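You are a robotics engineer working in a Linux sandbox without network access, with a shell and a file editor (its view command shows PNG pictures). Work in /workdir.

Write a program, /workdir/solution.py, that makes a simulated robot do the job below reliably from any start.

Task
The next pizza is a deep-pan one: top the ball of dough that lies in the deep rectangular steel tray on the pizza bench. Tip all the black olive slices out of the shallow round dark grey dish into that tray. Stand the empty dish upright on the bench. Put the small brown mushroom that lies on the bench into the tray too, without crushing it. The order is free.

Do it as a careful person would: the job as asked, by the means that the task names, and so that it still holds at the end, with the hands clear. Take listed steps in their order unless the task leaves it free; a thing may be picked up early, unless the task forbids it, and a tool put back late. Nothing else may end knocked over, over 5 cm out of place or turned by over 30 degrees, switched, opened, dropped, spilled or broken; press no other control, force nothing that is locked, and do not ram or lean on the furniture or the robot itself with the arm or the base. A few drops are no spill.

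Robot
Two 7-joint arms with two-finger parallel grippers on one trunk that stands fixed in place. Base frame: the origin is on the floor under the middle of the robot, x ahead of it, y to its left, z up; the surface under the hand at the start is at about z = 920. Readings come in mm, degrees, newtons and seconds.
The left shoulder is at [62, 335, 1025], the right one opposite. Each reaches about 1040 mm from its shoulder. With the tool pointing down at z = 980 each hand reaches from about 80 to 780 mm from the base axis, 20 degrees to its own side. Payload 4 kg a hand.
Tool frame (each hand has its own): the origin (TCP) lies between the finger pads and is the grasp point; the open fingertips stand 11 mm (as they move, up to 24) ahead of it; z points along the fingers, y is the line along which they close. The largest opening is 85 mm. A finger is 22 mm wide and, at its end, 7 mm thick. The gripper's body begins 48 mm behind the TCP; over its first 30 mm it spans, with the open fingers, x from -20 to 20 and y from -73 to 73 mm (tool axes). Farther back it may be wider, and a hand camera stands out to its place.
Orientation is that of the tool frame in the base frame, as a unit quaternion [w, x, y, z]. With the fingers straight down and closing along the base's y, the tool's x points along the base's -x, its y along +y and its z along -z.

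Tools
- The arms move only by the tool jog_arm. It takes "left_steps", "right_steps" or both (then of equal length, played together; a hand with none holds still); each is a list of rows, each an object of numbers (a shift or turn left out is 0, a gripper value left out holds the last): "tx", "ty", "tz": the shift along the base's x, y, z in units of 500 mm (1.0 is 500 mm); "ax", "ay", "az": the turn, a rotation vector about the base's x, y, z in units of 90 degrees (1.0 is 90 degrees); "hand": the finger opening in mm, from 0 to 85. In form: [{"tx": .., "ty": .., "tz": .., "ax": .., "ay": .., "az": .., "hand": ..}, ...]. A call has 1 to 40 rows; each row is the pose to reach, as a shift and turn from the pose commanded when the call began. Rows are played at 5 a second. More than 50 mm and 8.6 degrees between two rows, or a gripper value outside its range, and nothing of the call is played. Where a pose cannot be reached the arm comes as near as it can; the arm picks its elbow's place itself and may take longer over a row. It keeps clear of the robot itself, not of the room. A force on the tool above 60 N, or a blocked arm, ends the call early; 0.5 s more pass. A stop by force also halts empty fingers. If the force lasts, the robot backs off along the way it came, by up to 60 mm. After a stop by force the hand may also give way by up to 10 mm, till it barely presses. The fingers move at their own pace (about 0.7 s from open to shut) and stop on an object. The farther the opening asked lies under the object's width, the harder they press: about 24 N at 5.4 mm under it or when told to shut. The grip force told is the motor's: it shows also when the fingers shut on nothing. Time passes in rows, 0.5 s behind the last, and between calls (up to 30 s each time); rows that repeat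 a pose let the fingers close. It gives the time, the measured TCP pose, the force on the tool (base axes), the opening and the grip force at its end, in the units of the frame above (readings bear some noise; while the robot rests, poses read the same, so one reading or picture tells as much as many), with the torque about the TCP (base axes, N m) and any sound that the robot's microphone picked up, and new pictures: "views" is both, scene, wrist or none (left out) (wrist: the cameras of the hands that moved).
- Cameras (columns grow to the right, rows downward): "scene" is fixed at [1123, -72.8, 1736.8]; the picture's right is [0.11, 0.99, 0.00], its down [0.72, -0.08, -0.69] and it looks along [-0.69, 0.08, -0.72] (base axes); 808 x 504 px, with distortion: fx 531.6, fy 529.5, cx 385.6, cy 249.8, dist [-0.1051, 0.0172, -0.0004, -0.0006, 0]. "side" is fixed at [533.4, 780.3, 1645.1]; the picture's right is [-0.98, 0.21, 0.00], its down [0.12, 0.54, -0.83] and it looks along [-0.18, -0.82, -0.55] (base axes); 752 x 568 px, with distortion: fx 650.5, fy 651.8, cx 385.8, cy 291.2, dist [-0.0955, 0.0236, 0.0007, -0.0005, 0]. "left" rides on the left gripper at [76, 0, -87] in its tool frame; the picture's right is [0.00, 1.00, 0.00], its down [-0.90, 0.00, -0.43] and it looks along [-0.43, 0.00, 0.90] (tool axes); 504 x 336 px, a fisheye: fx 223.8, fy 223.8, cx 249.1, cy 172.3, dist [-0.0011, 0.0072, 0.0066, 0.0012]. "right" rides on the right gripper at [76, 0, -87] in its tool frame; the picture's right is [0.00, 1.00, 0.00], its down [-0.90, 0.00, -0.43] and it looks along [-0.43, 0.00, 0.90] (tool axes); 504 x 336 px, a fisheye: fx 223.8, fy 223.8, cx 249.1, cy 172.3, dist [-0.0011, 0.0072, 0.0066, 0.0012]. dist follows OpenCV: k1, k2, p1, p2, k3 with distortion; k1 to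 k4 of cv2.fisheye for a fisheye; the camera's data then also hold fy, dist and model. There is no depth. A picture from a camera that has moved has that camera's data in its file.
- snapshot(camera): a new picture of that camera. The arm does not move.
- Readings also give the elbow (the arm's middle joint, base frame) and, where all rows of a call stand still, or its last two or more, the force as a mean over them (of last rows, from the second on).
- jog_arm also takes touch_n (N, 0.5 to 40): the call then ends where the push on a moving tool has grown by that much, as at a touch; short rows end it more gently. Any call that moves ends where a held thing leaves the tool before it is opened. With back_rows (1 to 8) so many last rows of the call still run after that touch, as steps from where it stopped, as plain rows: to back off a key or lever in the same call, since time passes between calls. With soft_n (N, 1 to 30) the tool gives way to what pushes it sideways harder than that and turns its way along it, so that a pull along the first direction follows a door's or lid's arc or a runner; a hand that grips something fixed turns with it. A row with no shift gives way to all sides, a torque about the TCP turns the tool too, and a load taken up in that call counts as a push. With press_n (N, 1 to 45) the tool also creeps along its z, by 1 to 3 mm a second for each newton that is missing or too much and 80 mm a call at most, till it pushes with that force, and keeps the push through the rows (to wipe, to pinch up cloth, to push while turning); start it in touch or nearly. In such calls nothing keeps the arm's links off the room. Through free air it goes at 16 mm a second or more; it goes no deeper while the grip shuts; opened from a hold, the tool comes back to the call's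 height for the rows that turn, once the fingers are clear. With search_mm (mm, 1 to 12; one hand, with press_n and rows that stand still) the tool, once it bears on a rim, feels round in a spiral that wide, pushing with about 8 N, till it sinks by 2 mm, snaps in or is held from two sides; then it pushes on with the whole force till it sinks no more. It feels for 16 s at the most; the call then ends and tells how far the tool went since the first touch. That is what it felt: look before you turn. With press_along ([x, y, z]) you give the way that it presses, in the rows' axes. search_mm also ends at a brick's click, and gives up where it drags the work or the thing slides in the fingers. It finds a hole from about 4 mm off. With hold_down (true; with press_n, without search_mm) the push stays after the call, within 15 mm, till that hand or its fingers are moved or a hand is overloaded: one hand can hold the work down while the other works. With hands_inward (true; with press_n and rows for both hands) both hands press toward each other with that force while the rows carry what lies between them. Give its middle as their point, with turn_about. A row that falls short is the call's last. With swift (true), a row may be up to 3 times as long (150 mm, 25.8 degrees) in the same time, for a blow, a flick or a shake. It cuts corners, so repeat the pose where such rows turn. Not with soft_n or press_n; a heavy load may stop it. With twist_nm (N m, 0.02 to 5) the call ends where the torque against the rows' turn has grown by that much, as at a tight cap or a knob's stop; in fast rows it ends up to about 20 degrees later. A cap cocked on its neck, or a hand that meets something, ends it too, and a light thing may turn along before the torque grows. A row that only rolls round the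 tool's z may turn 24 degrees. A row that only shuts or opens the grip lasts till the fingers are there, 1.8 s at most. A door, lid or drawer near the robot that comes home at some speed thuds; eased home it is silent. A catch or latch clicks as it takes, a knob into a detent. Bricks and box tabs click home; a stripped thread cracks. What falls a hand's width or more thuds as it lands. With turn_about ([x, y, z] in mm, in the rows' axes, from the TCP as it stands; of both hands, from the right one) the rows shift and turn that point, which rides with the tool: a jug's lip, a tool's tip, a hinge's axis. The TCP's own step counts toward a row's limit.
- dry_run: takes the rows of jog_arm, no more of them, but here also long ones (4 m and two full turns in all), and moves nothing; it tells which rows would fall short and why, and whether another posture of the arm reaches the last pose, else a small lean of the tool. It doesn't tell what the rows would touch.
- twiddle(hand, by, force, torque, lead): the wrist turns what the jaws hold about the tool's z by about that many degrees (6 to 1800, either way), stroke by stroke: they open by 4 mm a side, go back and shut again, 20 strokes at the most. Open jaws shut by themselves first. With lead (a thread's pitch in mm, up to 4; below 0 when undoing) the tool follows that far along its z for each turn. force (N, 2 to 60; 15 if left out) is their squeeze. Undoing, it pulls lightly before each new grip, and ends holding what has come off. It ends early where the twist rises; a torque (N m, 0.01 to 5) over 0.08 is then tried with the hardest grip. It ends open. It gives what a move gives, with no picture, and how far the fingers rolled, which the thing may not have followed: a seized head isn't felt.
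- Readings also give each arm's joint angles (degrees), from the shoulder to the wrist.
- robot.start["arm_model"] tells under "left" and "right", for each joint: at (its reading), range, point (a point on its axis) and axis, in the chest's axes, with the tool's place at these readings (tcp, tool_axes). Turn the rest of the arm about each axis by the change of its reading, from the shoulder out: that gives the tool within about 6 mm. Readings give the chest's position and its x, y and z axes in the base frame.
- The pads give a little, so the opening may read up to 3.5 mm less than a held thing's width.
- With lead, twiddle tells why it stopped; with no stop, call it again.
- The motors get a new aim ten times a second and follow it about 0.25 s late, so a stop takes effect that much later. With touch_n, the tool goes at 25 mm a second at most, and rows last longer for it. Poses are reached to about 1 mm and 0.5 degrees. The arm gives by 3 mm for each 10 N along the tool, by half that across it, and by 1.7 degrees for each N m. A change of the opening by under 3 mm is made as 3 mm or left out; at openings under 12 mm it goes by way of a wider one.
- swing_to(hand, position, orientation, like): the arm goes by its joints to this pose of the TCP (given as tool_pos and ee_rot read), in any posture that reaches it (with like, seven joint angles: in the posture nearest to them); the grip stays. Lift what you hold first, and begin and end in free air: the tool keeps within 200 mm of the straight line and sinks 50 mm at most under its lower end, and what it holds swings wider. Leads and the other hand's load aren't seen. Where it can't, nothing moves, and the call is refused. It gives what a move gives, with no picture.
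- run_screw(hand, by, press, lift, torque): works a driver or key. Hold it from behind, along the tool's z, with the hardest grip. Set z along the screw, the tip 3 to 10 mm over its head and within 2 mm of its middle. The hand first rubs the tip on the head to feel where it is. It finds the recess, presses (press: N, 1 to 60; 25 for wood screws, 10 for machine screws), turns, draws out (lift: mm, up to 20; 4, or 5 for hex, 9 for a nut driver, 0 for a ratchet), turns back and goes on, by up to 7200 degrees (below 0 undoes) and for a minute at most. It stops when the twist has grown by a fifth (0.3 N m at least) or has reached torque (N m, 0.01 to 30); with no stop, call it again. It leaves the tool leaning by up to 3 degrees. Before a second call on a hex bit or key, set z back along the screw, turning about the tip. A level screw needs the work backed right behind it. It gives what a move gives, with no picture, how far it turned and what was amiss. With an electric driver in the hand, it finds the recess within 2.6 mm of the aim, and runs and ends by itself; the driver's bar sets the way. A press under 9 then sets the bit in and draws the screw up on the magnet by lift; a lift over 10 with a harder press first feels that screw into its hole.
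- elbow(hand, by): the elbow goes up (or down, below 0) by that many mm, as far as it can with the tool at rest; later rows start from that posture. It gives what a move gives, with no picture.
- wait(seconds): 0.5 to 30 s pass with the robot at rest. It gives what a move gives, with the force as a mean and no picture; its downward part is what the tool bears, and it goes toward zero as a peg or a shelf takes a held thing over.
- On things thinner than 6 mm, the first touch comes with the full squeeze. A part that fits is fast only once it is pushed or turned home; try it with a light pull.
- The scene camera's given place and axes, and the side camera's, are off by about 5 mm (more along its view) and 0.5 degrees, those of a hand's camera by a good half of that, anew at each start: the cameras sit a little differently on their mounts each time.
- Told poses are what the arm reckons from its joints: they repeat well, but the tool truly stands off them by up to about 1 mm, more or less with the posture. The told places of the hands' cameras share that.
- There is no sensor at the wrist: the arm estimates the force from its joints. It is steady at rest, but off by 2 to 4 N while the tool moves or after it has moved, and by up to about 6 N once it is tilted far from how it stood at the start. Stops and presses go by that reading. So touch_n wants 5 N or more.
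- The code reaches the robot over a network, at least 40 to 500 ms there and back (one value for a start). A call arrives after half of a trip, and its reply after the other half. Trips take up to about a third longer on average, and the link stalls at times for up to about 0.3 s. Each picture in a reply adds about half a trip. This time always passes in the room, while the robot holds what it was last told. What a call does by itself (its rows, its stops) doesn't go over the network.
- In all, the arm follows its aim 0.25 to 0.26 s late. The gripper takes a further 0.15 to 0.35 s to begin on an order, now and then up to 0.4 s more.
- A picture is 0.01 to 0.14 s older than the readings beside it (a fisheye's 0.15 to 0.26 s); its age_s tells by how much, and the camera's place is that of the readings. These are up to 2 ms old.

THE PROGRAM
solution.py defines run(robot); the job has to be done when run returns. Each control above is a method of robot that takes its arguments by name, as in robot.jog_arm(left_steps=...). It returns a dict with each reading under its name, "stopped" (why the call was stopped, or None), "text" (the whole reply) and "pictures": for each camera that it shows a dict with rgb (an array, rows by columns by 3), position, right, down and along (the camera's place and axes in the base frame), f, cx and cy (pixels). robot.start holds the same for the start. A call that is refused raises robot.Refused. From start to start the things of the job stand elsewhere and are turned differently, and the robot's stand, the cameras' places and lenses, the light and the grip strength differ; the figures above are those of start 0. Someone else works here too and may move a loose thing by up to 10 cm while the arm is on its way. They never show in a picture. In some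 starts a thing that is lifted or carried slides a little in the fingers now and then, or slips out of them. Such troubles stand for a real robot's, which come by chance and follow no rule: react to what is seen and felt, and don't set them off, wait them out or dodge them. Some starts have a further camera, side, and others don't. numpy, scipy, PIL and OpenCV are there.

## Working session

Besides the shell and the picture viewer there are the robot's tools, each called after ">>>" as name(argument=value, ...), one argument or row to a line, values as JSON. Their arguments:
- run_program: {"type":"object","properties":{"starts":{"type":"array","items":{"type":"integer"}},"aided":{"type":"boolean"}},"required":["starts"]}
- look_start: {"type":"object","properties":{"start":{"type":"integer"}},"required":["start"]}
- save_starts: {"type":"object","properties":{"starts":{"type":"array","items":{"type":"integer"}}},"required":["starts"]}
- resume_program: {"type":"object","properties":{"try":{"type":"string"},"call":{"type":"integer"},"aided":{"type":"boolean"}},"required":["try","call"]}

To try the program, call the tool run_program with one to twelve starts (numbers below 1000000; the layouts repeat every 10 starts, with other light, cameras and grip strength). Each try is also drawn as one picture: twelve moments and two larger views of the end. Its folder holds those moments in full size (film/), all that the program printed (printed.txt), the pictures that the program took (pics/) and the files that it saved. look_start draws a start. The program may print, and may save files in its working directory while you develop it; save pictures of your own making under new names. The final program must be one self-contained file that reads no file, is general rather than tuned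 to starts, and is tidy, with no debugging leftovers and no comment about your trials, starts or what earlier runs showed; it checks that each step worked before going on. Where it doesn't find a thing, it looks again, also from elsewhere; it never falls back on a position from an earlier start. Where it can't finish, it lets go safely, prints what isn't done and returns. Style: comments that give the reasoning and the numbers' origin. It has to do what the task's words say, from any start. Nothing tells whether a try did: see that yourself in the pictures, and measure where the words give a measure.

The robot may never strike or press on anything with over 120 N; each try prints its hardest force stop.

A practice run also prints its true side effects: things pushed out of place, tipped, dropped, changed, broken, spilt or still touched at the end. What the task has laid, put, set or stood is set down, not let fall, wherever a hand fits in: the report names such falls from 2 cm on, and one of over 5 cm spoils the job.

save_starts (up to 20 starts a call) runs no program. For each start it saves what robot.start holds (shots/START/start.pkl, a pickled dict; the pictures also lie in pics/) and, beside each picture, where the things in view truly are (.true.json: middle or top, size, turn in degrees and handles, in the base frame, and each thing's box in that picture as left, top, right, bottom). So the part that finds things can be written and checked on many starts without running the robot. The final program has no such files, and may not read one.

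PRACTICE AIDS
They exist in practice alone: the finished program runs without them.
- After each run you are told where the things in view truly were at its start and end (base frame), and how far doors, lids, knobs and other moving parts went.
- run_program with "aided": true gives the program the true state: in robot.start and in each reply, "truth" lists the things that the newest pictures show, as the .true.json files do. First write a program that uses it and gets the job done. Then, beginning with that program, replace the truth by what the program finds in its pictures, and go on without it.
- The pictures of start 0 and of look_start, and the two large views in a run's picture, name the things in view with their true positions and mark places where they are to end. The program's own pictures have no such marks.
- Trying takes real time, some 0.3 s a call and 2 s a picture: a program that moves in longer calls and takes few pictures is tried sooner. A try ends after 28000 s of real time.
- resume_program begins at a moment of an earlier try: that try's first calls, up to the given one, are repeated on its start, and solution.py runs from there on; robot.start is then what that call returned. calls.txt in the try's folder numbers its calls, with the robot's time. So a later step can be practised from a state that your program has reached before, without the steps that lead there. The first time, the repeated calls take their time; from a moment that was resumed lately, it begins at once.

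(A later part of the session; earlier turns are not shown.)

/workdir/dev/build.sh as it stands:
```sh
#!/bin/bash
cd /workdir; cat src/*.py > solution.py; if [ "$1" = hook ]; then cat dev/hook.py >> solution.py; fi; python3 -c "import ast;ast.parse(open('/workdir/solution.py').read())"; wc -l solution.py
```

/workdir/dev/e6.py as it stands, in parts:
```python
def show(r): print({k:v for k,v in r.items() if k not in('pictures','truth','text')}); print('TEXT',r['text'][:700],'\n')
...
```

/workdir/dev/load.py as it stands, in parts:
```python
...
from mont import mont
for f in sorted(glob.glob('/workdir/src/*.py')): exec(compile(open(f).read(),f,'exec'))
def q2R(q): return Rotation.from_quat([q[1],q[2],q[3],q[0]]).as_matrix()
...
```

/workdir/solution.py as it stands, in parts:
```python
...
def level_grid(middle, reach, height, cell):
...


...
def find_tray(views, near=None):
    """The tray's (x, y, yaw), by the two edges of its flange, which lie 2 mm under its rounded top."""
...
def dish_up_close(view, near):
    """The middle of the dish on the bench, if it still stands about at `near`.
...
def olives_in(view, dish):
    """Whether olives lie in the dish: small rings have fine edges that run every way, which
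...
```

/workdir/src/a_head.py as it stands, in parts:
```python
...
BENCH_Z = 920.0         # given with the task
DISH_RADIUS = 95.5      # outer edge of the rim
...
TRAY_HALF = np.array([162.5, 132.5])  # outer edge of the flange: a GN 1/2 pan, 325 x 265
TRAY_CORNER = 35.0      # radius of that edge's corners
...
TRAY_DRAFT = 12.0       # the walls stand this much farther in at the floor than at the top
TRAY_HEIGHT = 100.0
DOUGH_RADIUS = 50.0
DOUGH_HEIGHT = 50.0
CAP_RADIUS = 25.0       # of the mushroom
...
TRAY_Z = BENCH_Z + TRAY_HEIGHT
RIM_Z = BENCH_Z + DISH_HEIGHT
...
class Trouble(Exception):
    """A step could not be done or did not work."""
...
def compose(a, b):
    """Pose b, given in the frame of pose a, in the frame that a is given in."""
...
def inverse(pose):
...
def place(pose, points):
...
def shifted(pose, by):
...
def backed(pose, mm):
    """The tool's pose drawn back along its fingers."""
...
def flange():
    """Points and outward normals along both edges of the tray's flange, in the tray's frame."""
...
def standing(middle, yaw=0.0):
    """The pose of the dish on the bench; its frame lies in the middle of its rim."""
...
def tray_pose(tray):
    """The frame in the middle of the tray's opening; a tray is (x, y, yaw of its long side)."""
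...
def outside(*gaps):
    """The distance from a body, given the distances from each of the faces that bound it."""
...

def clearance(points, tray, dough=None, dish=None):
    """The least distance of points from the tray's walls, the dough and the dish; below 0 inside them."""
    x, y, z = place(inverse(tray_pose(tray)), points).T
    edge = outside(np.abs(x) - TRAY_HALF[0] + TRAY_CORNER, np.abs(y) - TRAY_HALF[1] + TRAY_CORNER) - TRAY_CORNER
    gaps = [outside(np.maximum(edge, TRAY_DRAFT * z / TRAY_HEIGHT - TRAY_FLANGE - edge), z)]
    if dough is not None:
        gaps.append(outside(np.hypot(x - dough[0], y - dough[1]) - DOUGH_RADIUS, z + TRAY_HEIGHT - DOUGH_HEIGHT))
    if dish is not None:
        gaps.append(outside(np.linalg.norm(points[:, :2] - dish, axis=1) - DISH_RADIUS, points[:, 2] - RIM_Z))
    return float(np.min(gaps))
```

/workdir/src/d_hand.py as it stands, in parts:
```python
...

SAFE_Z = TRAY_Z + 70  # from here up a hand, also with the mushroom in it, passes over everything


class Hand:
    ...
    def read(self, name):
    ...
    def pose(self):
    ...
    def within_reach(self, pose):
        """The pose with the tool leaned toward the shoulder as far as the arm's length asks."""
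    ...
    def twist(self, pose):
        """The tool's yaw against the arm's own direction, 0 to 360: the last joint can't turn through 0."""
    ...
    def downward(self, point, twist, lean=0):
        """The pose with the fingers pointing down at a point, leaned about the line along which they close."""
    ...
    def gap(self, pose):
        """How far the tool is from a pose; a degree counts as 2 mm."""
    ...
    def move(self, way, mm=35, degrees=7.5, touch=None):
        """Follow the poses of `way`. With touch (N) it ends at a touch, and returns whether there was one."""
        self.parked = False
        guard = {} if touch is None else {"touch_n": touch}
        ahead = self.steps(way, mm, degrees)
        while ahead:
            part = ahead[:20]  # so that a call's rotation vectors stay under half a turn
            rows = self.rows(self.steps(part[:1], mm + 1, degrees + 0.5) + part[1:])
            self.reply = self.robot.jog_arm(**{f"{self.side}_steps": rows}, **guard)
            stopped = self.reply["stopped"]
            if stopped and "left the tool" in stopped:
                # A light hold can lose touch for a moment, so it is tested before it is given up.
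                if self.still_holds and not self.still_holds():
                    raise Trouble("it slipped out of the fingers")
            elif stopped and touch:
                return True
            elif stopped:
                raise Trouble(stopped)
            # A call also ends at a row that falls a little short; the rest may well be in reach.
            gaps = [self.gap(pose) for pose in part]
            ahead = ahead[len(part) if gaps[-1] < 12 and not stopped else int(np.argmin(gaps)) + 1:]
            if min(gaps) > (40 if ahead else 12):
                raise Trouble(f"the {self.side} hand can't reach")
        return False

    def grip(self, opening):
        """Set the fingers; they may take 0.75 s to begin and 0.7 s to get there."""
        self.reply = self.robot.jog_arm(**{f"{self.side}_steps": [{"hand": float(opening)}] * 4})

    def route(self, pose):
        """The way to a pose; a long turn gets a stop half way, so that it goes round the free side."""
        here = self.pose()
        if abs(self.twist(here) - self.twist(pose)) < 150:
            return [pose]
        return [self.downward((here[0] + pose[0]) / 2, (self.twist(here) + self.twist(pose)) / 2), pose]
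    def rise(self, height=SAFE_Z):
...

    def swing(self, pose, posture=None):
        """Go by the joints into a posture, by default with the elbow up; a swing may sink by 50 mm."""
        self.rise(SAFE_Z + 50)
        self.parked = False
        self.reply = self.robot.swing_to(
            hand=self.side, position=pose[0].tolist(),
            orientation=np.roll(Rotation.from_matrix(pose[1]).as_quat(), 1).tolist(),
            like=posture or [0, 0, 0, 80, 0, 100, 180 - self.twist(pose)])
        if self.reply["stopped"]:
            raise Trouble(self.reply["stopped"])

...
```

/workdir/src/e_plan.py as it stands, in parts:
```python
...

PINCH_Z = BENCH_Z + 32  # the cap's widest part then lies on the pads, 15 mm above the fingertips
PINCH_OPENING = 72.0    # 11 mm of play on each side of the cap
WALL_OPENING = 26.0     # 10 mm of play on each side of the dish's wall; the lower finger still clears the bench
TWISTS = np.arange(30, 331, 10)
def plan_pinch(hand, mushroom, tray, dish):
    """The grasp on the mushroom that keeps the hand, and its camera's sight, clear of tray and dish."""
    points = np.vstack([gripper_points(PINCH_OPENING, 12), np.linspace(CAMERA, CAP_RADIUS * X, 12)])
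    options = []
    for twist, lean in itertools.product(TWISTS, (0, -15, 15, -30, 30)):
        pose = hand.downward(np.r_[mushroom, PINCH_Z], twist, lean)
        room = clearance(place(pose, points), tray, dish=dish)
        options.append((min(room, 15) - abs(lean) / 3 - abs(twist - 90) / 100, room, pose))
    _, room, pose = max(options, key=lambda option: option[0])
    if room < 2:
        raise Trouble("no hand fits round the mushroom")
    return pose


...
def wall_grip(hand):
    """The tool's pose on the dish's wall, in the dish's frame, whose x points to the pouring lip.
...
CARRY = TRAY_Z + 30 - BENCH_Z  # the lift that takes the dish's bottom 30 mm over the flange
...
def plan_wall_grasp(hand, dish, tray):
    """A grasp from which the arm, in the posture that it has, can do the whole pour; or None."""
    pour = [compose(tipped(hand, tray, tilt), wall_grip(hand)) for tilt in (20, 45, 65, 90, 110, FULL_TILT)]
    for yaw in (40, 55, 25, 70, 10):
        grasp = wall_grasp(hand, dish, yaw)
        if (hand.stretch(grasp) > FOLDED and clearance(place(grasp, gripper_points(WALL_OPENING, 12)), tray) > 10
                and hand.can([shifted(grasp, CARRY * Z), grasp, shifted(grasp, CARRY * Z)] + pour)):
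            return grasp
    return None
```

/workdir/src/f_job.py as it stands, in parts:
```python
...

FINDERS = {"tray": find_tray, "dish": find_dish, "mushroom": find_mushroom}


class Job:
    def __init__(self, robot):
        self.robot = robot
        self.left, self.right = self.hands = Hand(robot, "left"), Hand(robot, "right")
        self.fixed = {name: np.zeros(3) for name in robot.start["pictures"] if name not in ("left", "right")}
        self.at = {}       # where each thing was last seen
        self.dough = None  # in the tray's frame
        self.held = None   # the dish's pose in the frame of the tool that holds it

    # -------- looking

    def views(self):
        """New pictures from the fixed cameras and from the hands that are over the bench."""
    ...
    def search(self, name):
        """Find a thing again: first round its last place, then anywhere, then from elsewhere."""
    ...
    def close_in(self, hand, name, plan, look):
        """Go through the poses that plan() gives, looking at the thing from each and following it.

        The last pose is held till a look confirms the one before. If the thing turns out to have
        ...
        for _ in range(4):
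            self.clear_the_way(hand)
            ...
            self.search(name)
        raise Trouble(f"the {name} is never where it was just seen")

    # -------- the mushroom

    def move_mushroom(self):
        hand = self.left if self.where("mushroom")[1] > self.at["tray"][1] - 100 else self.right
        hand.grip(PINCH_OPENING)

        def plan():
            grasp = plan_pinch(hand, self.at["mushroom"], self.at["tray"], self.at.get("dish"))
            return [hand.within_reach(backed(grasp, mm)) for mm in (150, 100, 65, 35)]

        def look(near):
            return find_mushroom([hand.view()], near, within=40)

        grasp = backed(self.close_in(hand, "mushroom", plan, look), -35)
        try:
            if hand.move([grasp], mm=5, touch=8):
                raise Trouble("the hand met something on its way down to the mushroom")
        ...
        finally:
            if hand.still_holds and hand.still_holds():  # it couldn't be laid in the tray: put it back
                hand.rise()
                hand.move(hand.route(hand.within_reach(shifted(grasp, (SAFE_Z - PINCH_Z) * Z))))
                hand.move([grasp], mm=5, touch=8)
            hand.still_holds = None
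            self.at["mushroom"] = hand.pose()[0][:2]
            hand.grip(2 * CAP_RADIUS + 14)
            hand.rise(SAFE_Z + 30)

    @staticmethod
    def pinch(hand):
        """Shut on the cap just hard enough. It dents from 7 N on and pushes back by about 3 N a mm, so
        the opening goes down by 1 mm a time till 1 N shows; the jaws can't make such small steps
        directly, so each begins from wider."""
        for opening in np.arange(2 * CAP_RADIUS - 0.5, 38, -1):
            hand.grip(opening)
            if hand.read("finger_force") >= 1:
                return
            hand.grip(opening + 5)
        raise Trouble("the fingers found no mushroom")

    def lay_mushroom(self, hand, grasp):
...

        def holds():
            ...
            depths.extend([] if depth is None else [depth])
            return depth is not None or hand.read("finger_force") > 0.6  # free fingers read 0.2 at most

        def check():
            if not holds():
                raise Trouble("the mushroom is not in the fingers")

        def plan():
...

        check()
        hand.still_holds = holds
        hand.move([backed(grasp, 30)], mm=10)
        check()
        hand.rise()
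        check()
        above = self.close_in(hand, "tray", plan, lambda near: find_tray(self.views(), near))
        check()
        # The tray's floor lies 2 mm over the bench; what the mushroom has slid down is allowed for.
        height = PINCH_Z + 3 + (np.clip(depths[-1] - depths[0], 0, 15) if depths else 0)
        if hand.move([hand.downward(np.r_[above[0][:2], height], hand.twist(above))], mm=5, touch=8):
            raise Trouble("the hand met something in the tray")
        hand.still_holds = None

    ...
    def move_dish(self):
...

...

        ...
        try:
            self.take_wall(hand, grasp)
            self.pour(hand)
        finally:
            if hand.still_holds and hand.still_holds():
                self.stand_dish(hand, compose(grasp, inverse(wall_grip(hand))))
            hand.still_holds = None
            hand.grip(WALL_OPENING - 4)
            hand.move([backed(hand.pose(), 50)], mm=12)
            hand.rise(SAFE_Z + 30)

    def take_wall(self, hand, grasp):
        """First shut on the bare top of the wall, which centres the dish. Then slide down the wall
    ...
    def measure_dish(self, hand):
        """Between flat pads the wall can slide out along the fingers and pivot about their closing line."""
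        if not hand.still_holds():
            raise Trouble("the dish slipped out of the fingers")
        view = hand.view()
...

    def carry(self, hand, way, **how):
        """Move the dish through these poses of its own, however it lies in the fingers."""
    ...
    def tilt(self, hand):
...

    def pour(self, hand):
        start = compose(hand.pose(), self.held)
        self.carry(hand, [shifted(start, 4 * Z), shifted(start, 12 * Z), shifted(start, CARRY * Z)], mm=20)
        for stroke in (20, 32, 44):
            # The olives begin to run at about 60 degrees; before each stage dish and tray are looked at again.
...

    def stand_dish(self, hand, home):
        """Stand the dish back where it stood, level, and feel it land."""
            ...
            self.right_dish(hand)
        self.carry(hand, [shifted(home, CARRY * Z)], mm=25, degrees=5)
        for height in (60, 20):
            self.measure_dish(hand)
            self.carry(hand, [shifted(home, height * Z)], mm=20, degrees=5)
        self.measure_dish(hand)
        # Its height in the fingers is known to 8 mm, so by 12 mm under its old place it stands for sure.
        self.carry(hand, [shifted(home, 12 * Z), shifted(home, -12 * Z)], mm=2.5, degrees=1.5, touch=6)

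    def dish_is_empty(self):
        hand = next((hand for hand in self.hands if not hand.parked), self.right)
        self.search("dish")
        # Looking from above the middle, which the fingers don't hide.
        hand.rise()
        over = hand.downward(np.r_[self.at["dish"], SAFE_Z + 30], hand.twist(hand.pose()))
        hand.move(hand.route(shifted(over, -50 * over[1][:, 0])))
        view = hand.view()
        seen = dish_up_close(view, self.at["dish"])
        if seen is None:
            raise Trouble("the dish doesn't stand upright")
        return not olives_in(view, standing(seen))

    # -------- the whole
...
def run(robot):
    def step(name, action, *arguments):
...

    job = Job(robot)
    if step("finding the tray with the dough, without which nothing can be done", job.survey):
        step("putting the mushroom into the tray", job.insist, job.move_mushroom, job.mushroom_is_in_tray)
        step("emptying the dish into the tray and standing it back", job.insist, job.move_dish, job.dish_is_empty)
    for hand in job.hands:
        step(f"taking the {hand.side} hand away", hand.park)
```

View /workdir/v/a.png

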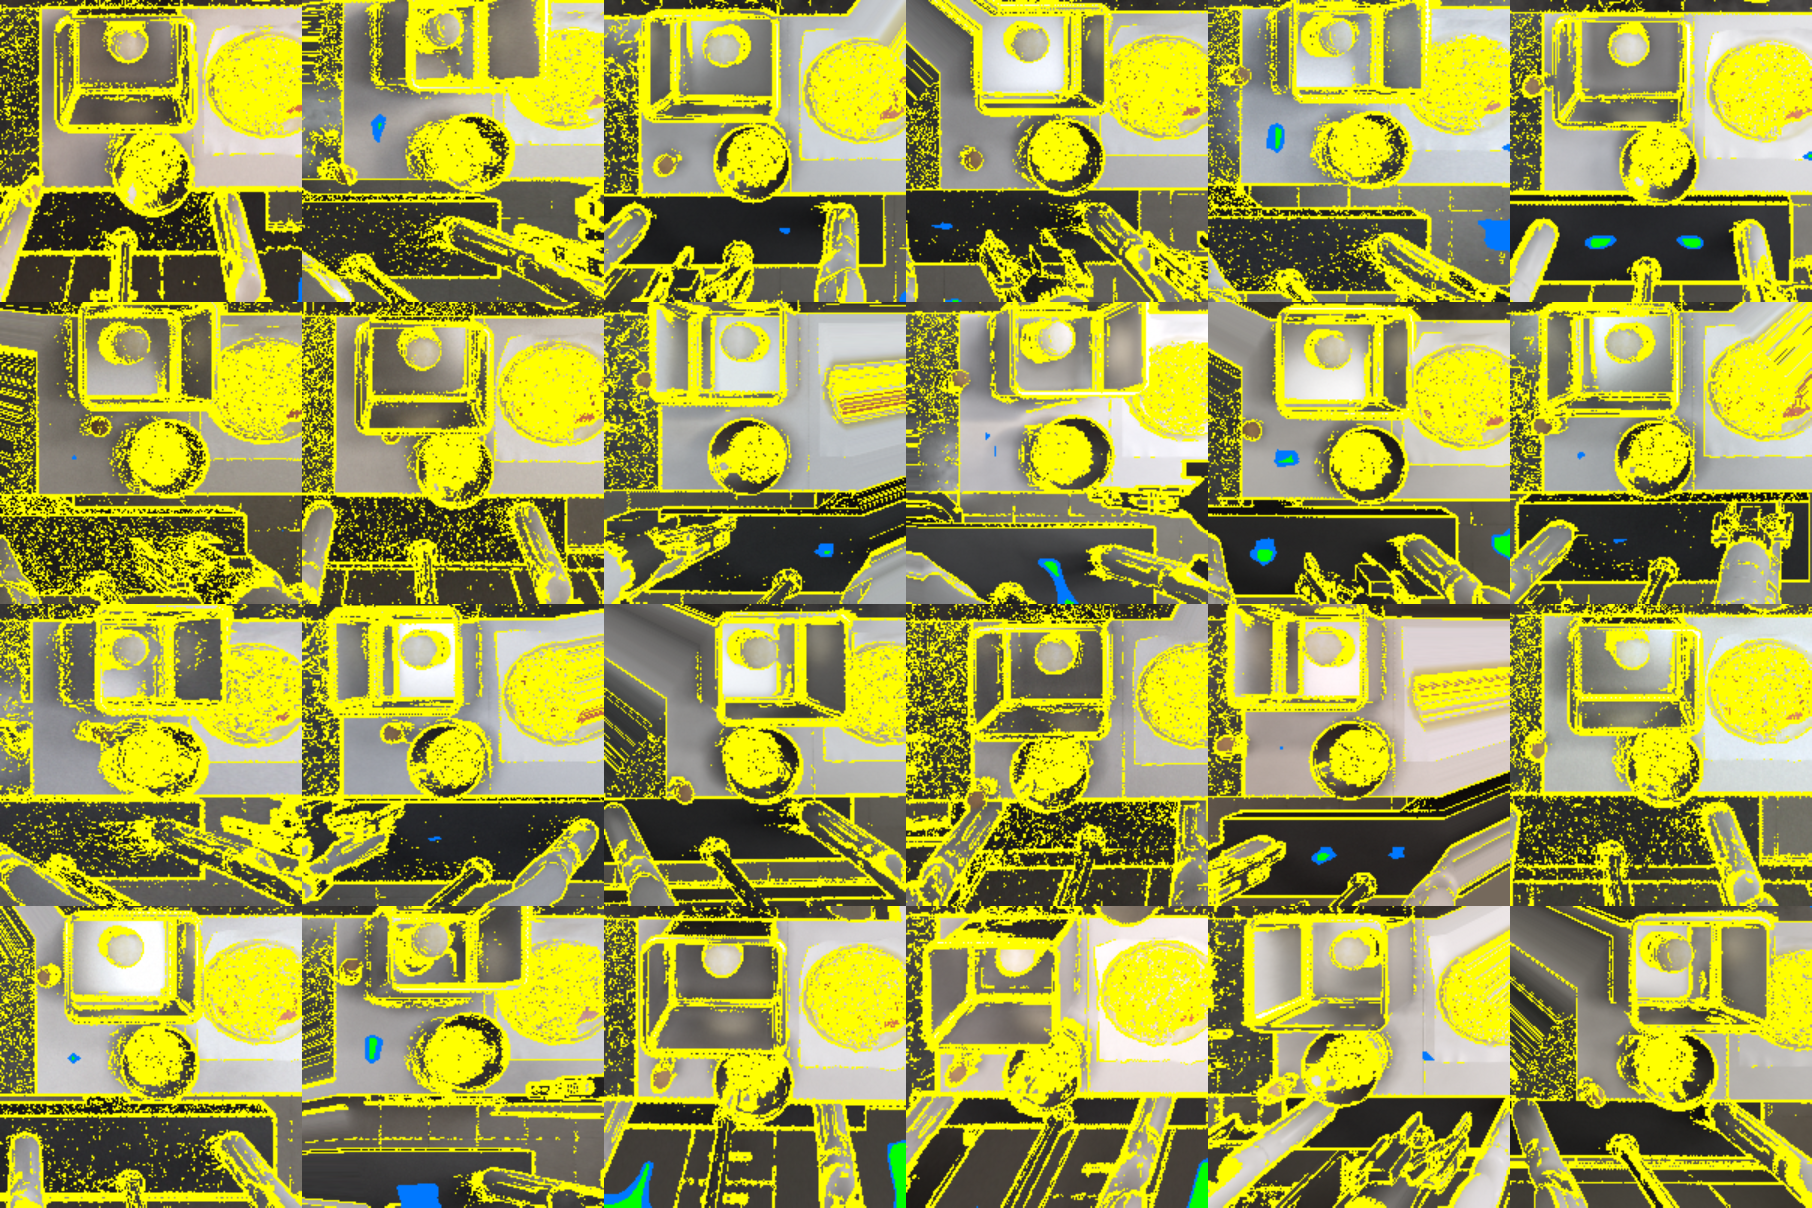

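```bash
cd /workdir && cp -r src dev/src_v2 && python3 - <<'E'
import re
def sub(f,a,b):
    p='/workdir/src/'+f; s=open(p).read(); assert s.count(a)==1,(f,a,s.count(a)); open(p,'w').write(s.replace(a,b))

sub('a_head.py','''def clearance(points, tray, dough=None, dish=None):
    """The least distance of points from the tray's walls, the dough and the dish; below 0 inside them."""
    x, y, z = place(inverse(tray_pose(tray)), points).T
    edge = outside(np.abs(x) - TRAY_HALF[0] + TRAY_CORNER, np.abs(y) - TRAY_HALF[1] + TRAY_CORNER) - TRAY_CORNER
''','''def beside_tray(points, tray):
    """How far outside the tray's flange points lie, seen from above."""
    offsets = np.abs(place(inverse(tray_pose(tray)), points)[:, :2])
    return outside(*(offsets - TRAY_HALF + TRAY_CORNER).T) - TRAY_CORNER


def clearance(points, tray, dough=None, dish=None):
    """The least distance of points from the tray's walls, the dough and the dish; below 0 inside them."""
    x, y, z = place(inverse(tray_pose(tray)), points).T
    edge = beside_tray(points, tray)
''')
sub('a_head.py','''TRAY_HEIGHT = 100.0
''','''TRAY_HEIGHT = 100.0
TRAY_FLOOR = 4.0
''')

sub('d_hand.py','''        self.reply = self.robot.jog_arm(**{f"{self.side}_steps": [{"hand": float(opening)}] * 4})
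''','''        self.reply = self.robot.jog_arm(**{f"{self.side}_steps": [{"hand": float(opening)}] * 4})
        if self.reply["stopped"]:  # nudging a light thing can end the call while the fingers still go on
            self.reply = self.robot.wait(seconds=1)

    def holds(self):
        return self.still_holds is not None and self.still_holds()
''')
sub('d_hand.py','''                if self.still_holds and not self.still_holds():
''','''                if self.still_holds and not self.holds():
''')
sub('d_hand.py','''    def swing(self, pose, posture=None):''','''    def lower(self):
        """Go straight down till what is held rests on something, at most to the height it was taken at."""
        point, axes = self.pose()
        self.move([(np.r_[point[:2], PINCH_Z], axes)], mm=5, touch=6)

    def swing(self, pose, posture=None):''')
sub('d_hand.py','''SAFE_Z = TRAY_Z + 70  # from here up a hand, also with the mushroom in it, passes over everything
''','''SAFE_Z = TRAY_Z + 70    # from here up a hand, also with the mushroom in it, passes over everything
PINCH_Z = BENCH_Z + 32  # the cap's widest part then lies on the pads, 15 mm above the fingertips
''')
sub('e_plan.py','''PINCH_Z = BENCH_Z + 32  # the cap's widest part then lies on the pads, 15 mm above the fingertips
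PINCH_OPENING = 72.0    # 11 mm of play on each side of the cap
WALL_OPENING = 26.0     # 10 mm''','''PINCH_OPENING = 72.0  # 11 mm of play on each side of the cap
WALL_OPENING = 26.0   # 10 mm''')
sub('e_plan.py','(0, -15, 15, -30, 30)):','(0, -15, 15, -30, 30, -45, 45)):')
sub('e_plan.py','''            return grasp
    return None
''','''            return grasp
    return None


def plan_stand(dish, tray, bare):
    """The dish's pose on the bench from which it goes straight up past the tray's flange.

    That is its own place, unless it and the tray have been moved together. It then gives way by
    preference toward `bare`, where nothing lies, and hardly toward the robot, where the bench ends."""
    spots = level_grid(dish[0], (20, 400), RIM_Z, 5).reshape(-1, 3)
    spots = spots[beside_tray(spots, tray) > DISH_RADIUS + 12]
    way = np.linalg.norm(spots - dish[0], axis=1) + 0.5 * np.linalg.norm(spots[:, :2] - bare, axis=1)
    return spots[way.argmin()], dish[1]
''')

sub('f_job.py','''        self.held = None   # the dish's pose in the frame of the tool that holds it
''','''        self.held = None   # the dish's pose in the frame of the tool that holds it
        self.bare = None   # where the mushroom lay, so that nothing else does
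''')
sub('f_job.py','''        raise Trouble(f"the {name} is never where it was just seen")
''','''        raise Trouble(f"the {name} is never where it was just seen")

    def let_go(self, hand, put_back, opening):
        """Open the fingers, but not in the air: what they still hold is put back, or else lowered where it is."""
        for set_down in (put_back, hand.lower):
            try:
                if hand.holds():
                    set_down()
                break
            except (Trouble, self.robot.Refused) as trouble:
                print("Setting down broke off:", trouble)
        hand.still_holds = None
        hand.grip(opening)
''')
sub('f_job.py','''        grasp = backed(self.close_in(hand, "mushroom", plan, look), -35)
        try:
''','''        def put_back():
            if hand.gap(grasp) > 50:
                hand.rise()
                hand.move(hand.route(hand.within_reach(shifted(grasp, (SAFE_Z - PINCH_Z) * Z))))
            hand.move([grasp], mm=5, touch=8)

        grasp = backed(self.close_in(hand, "mushroom", plan, look), -35)
        if self.bare is None:
            self.bare = grasp[0][:2]
        try:
''')
sub('f_job.py','''            if hand.still_holds and hand.still_holds():  # it couldn't be laid in the tray: put it back
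                hand.rise()
                hand.move(hand.route(hand.within_reach(shifted(grasp, (SAFE_Z - PINCH_Z) * Z))))
                hand.move([grasp], mm=5, touch=8)
            hand.still_holds = None
            self.at["mushroom"] = hand.pose()[0][:2]
            hand.grip(2 * CAP_RADIUS + 14)
            hand.rise(SAFE_Z + 30)
''','''            self.let_go(hand, put_back, 2 * CAP_RADIUS + 14)
            self.at["mushroom"] = hand.pose()[0][:2]
            hand.move([backed(hand.pose(), 40)], mm=20)
            hand.rise(SAFE_Z + 30)
''')
sub('f_job.py','''        """Shut on the cap just hard enough. It dents from 7 N on and pushes back by about 3 N a mm, so
        the opening goes down by 1 mm a time till 1 N shows; the jaws can't make such small steps
        directly, so each begins from wider."""
        for opening in np.arange(2 * CAP_RADIUS - 0.5, 38, -1):
            hand.grip(opening)
            if hand.read("finger_force") >= 1:
                return
            hand.grip(opening + 5)
''','''        """Shut on the cap just hard enough. It dents from 7 N on and pushes back by up to 3.5 N a mm,
        so the opening goes down by 1 mm a time, and by half that once in touch, till 1.5 N show.
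        The jaws can't make such small steps directly, so each begins from wider."""
        opening = 2 * CAP_RADIUS - 0.5
        while opening > 38:  # lying on its side it is 44 mm wide
            hand.grip(opening)
            force = hand.read("finger_force")
            if force >= 1.5:
                return
            hand.grip(opening + 5)
            opening -= 0.5 if force > FREE_FINGERS else 1
''')
sub('f_job.py','''FINDERS = {"tray": find_tray, "dish": find_dish, "mushroom": find_mushroom}
''','''FINDERS = {"tray": find_tray, "dish": find_dish, "mushroom": find_mushroom}
FREE_FINGERS = 0.25  # the grip force that fingers may read when they touch nothing
''')
sub('f_job.py','''hand.read("finger_force") > 0.6  # free fingers read 0.2 at most

        def check():
            if not holds():
                raise Trouble("the mushroom is not in the fingers")
''','''hand.read("finger_force") > 2 * FREE_FINGERS

        def slid():
            """How far it has slid toward the fingertips."""
            if not holds():
                raise Trouble("the mushroom is not in the fingers")
            return np.clip(depths[-1] - depths[0], 0, 15) if depths else 0
''')
sub('f_job.py','''        check()
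        hand.still_holds = holds
        hand.move([backed(grasp, 30)], mm=10)
        check()
        hand.rise()
        check()
        above = self.close_in(hand, "tray", plan, lambda near: find_tray(self.views(), near))
        check()
        # The tray's floor lies 2 mm over the bench; what the mushroom has slid down is allowed for.
        height = PINCH_Z + 3 + (np.clip(depths[-1] - depths[0], 0, 15) if depths else 0)
''','''        slid()
        hand.still_holds = holds
        for way in (backed(grasp, 18), hand.within_reach(shifted(backed(grasp, 40), 100 * Z))):
            hand.move([way], mm=20)
            if slid() > 8:  # over half way to the tips: taking it anew is safer than carrying it on
                raise Trouble("the mushroom slides in the fingers")
        above = self.close_in(hand, "tray", plan, lambda near: find_tray(self.views(), near))
        height = PINCH_Z + TRAY_FLOOR + slid()
''')
sub('f_job.py','''        try:
            self.take_wall(hand, grasp)
            self.pour(hand)
        finally:
            if hand.still_holds and hand.still_holds():
                self.stand_dish(hand, compose(grasp, inverse(wall_grip(hand))))
            hand.still_holds = None
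            hand.grip(WALL_OPENING - 4)
''','''        home = compose(grasp, inverse(wall_grip(hand)))
        try:
            self.take_wall(hand, grasp)
            self.lift_dish(hand, home)
            self.pour(hand)
        finally:
            self.let_go(hand, lambda: self.stand_dish(hand, home), WALL_OPENING - 4)
''')
sub('f_job.py','''        if not hand.still_holds():
            raise Trouble("the dish slipped''','''        if not hand.holds():
            raise Trouble("the dish slipped''')
sub('f_job.py','''    def pour(self, hand):
        start = compose(hand.pose(), self.held)
        self.carry(hand, [shifted(start, 4 * Z), shifted(start, 12 * Z), shifted(start, CARRY * Z)], mm=20)
        for stroke''','''    def clear_place(self, home):
        self.search("tray")
        return plan_stand(home, self.at["tray"], home[0][:2] if self.bare is None else self.bare)

    def lift_dish(self, hand, home):
        """Try the hold just off the bench, where a slip would spill nothing, and then go up."""
        clear = self.clear_place(home)
        self.carry(hand, [shifted(home, 4 * Z), shifted(clear, 15 * Z)], mm=8)
        self.measure_dish(hand)
        if self.tilt(hand) > 15:  # a sound hold sags by up to 6 degrees
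            raise Trouble("the dish sags in the fingers")
        self.carry(hand, [shifted(clear, CARRY * Z)], mm=20)

    def pour(self, hand):
        for stroke''')
sub('f_job.py','''        self.carry(hand, [shifted(home, CARRY * Z)], mm=25, degrees=5)
        for height in (60, 20):
            self.measure_dish(hand)
            self.carry(hand, [shifted(home, height * Z)], mm=20, degrees=5)
        self.measure_dish(hand)
        # Its height in the fingers is known to 8 mm, so by 12 mm under its old place it stands for sure.
        self.carry(hand, [shifted(home, 12 * Z), shifted(home, -12 * Z)], mm=2.5, degrees=1.5, touch=6)
''','''        lifted = compose(hand.pose(), self.held)[0][2] > RIM_Z + 40
        for height in (CARRY, CARRY, 60, 20) if lifted else (20,):
            if height == CARRY:  # the tray is looked at before the way back, and again before the way down
                home = self.clear_place(home)
            self.carry(hand, [shifted(home, height * Z)], mm=22, degrees=5)
            self.measure_dish(hand)
        # Its height in the fingers is known to 8 mm, so by 12 mm under its old place it stands for sure.
        self.carry(hand, [shifted(home, 12 * Z), shifted(home, -12 * Z)], mm=2.5, degrees=1.5, touch=6)
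        self.at["dish"] = home[0][:2]
''')
sub('f_job.py','''        self.search("dish")
        # Looking from above the middle, which the fingers don't hide.
        hand.rise()
        over = hand.downward(np.r_[self.at["dish"], SAFE_Z + 30], hand.twist(hand.pose()))
        hand.move(hand.route(shifted(over, -50 * over[1][:, 0])))
        view = hand.view()
        seen = dish_up_close(view, self.at["dish"])
        if seen is None:
            raise Trouble("the dish doesn't stand upright")
        return not olives_in(view, standing(seen))
''','''
        def plan():  # with the camera about over the middle, the fingers hide nothing of it
            over = hand.downward(np.r_[self.at["dish"], SAFE_Z + 30], hand.twist(hand.pose()))
            return [shifted(over, -50 * over[1][:, 0])]

        self.search("dish")
        self.close_in(hand, "dish", plan, lambda near: dish_up_close(hand.view(), near))
        return not olives_in(hand.view(), standing(self.at["dish"]))
''')
sub('f_job.py','''    def dish_is_empty(self):
''','''    def dish_is_empty(self):
        """Look into the dish from above; its rim is found only if it stands upright on the bench."""
''')
sub('f_job.py','''    if step("finding the tray with the dough, without which nothing can be done", job.survey):
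        step("putting the mushroom into the tray", job.insist, job.move_mushroom, job.mushroom_is_in_tray)
        step("emptying the dish into the tray and standing it back", job.insist, job.move_dish, job.dish_is_empty)
''','''    if step("finding the tray with the dough", job.survey):
        step("putting the mushroom into the tray", job.insist, job.move_mushroom, job.mushroom_is_in_tray)
        step("emptying the dish into the tray and standing it back", job.insist, job.move_dish, job.dish_is_empty)
    else:
        print("NOT done: the mushroom and the olives; nothing was touched")
''')
E
dev/build.sh hook; grep -n "still_holds" solution.py
```

```text
1059 solution.py
436:        self.still_holds = None  # while something is carried: a test for whether it is still there
518:                if self.still_holds and not self.holds():
538:        return self.still_holds is not None and self.still_holds()
710:            if not hand.still_holds:
782:        hand.still_holds = None
855:        hand.still_holds = holds
864:        hand.still_holds = None
924:        hand.still_holds = lambda: hand.read("width") > 1
```

```bash
cd /workdir && python3 - <<'E'
def sub(f,a,b):
    p='/workdir/src/'+f; s=open(p).read(); assert s.count(a)==1,(f,a,s.count(a)); open(p,'w').write(s.replace(a,b))
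sub('f_job.py','''        for way in (backed(grasp, 18), hand.within_reach(shifted(backed(grasp, 40), 100 * Z))):
            hand.move([way], mm=20)
''','''        for back in (18, 65):
            hand.move([hand.within_reach(backed(grasp, back))], mm=15)
''')
sub('f_job.py','if hand.gap(grasp) > 50:','if hand.gap(grasp) > 80:')
sub('f_job.py','hand.move([backed(hand.pose(), 40)], mm=20)','hand.move([hand.within_reach(backed(hand.pose(), 40))], mm=20)')
sub('f_job.py','''        self.search("tray")
        return plan_stand(''','''        with contextlib.suppress(Trouble):  # better to go by the last sight of the tray than to keep the dish aloft
            self.search("tray")
        return plan_stand(''')
sub('f_job.py','''        lifted = compose(hand.pose(), self.held)[0][2] > RIM_Z + 40
        for height in (CARRY, CARRY, 60, 20) if lifted else (20,):
            if height == CARRY:  # the tray is looked at before the way back, and again before the way down
                home = self.clear_place(home)
            self.carry(hand, [shifted(home, height * Z)], mm=22, degrees=5)
            self.measure_dish(hand)
''','''        if compose(hand.pose(), self.held)[0][2] > RIM_Z + 40:
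            home = self.clear_place(home)
            for height in (CARRY, 60, 20):
                self.carry(hand, [shifted(home, height * Z)], mm=22, degrees=5)
                self.measure_dish(hand)
''')
E
cat > dev/hook.py <<'E'


# ---- practice hook
import pickle as _pickle
_run = run
_MODE = set(open('/workdir/dev/mode.txt').read().split()) if False else set("@MODE@".split())
class _Spy:
    def __init__(s, robot):
        s._r = robot; s.log = []; s.start = dict(robot.start); s.Refused = robot.Refused; s.t = 0
        if 'noside' in _MODE: s.start['pictures'] = {k: v for k, v in s.start['pictures'].items() if k != 'side'}
    def __getattr__(s, name):
        f = getattr(s._r, name)
        def call(**kw):
            import sys
            fr = sys._getframe(1); tag = []
            while fr and fr.f_code.co_name not in ('run', 'insist', 'step'): tag.append(fr.f_code.co_name); fr = fr.f_back
            r = f(**kw); s.t = r.get('time_s', s.t)
            s.log.append(('/'.join(tag[::-1]), {**r, 'call': name, 'kw': kw}))
            if r.get('stopped') and 'stand_dish' not in tag and 'pinch' not in tag: print('   stop', s.t, '/'.join(tag[::-1]), r['stopped'][:90])
            if 'outlooks' in tag and name == 'swing_to': print('   outlook', s.t, '/'.join(tag[::-1]))
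            return r
        return call
def run(robot):
    spy = _Spy(robot); spy.log.append(('start', dict(robot.start)))
    try: _run(spy)
    finally: _pickle.dump(spy.log, open('log.pkl', 'wb'))
E
sed -i "s|set(open('/workdir/dev/mode.txt').read().split()) if False else ||" dev/hook.py
cat > dev/build.sh <<'E'
#!/bin/bash
cd /workdir; cat src/*.py > solution.py
if [ "$1" = hook ]; then sed "s/@MODE@/$2/" dev/hook.py >> solution.py; if [ -n "$3" ]; then cat dev/$3 >> solution.py; fi; fi
python3 -c "import ast;ast.parse(open('/workdir/solution.py').read())"; wc -l solution.py
E
dev/build.sh hook noside
```

```text
1063 solution.py
```

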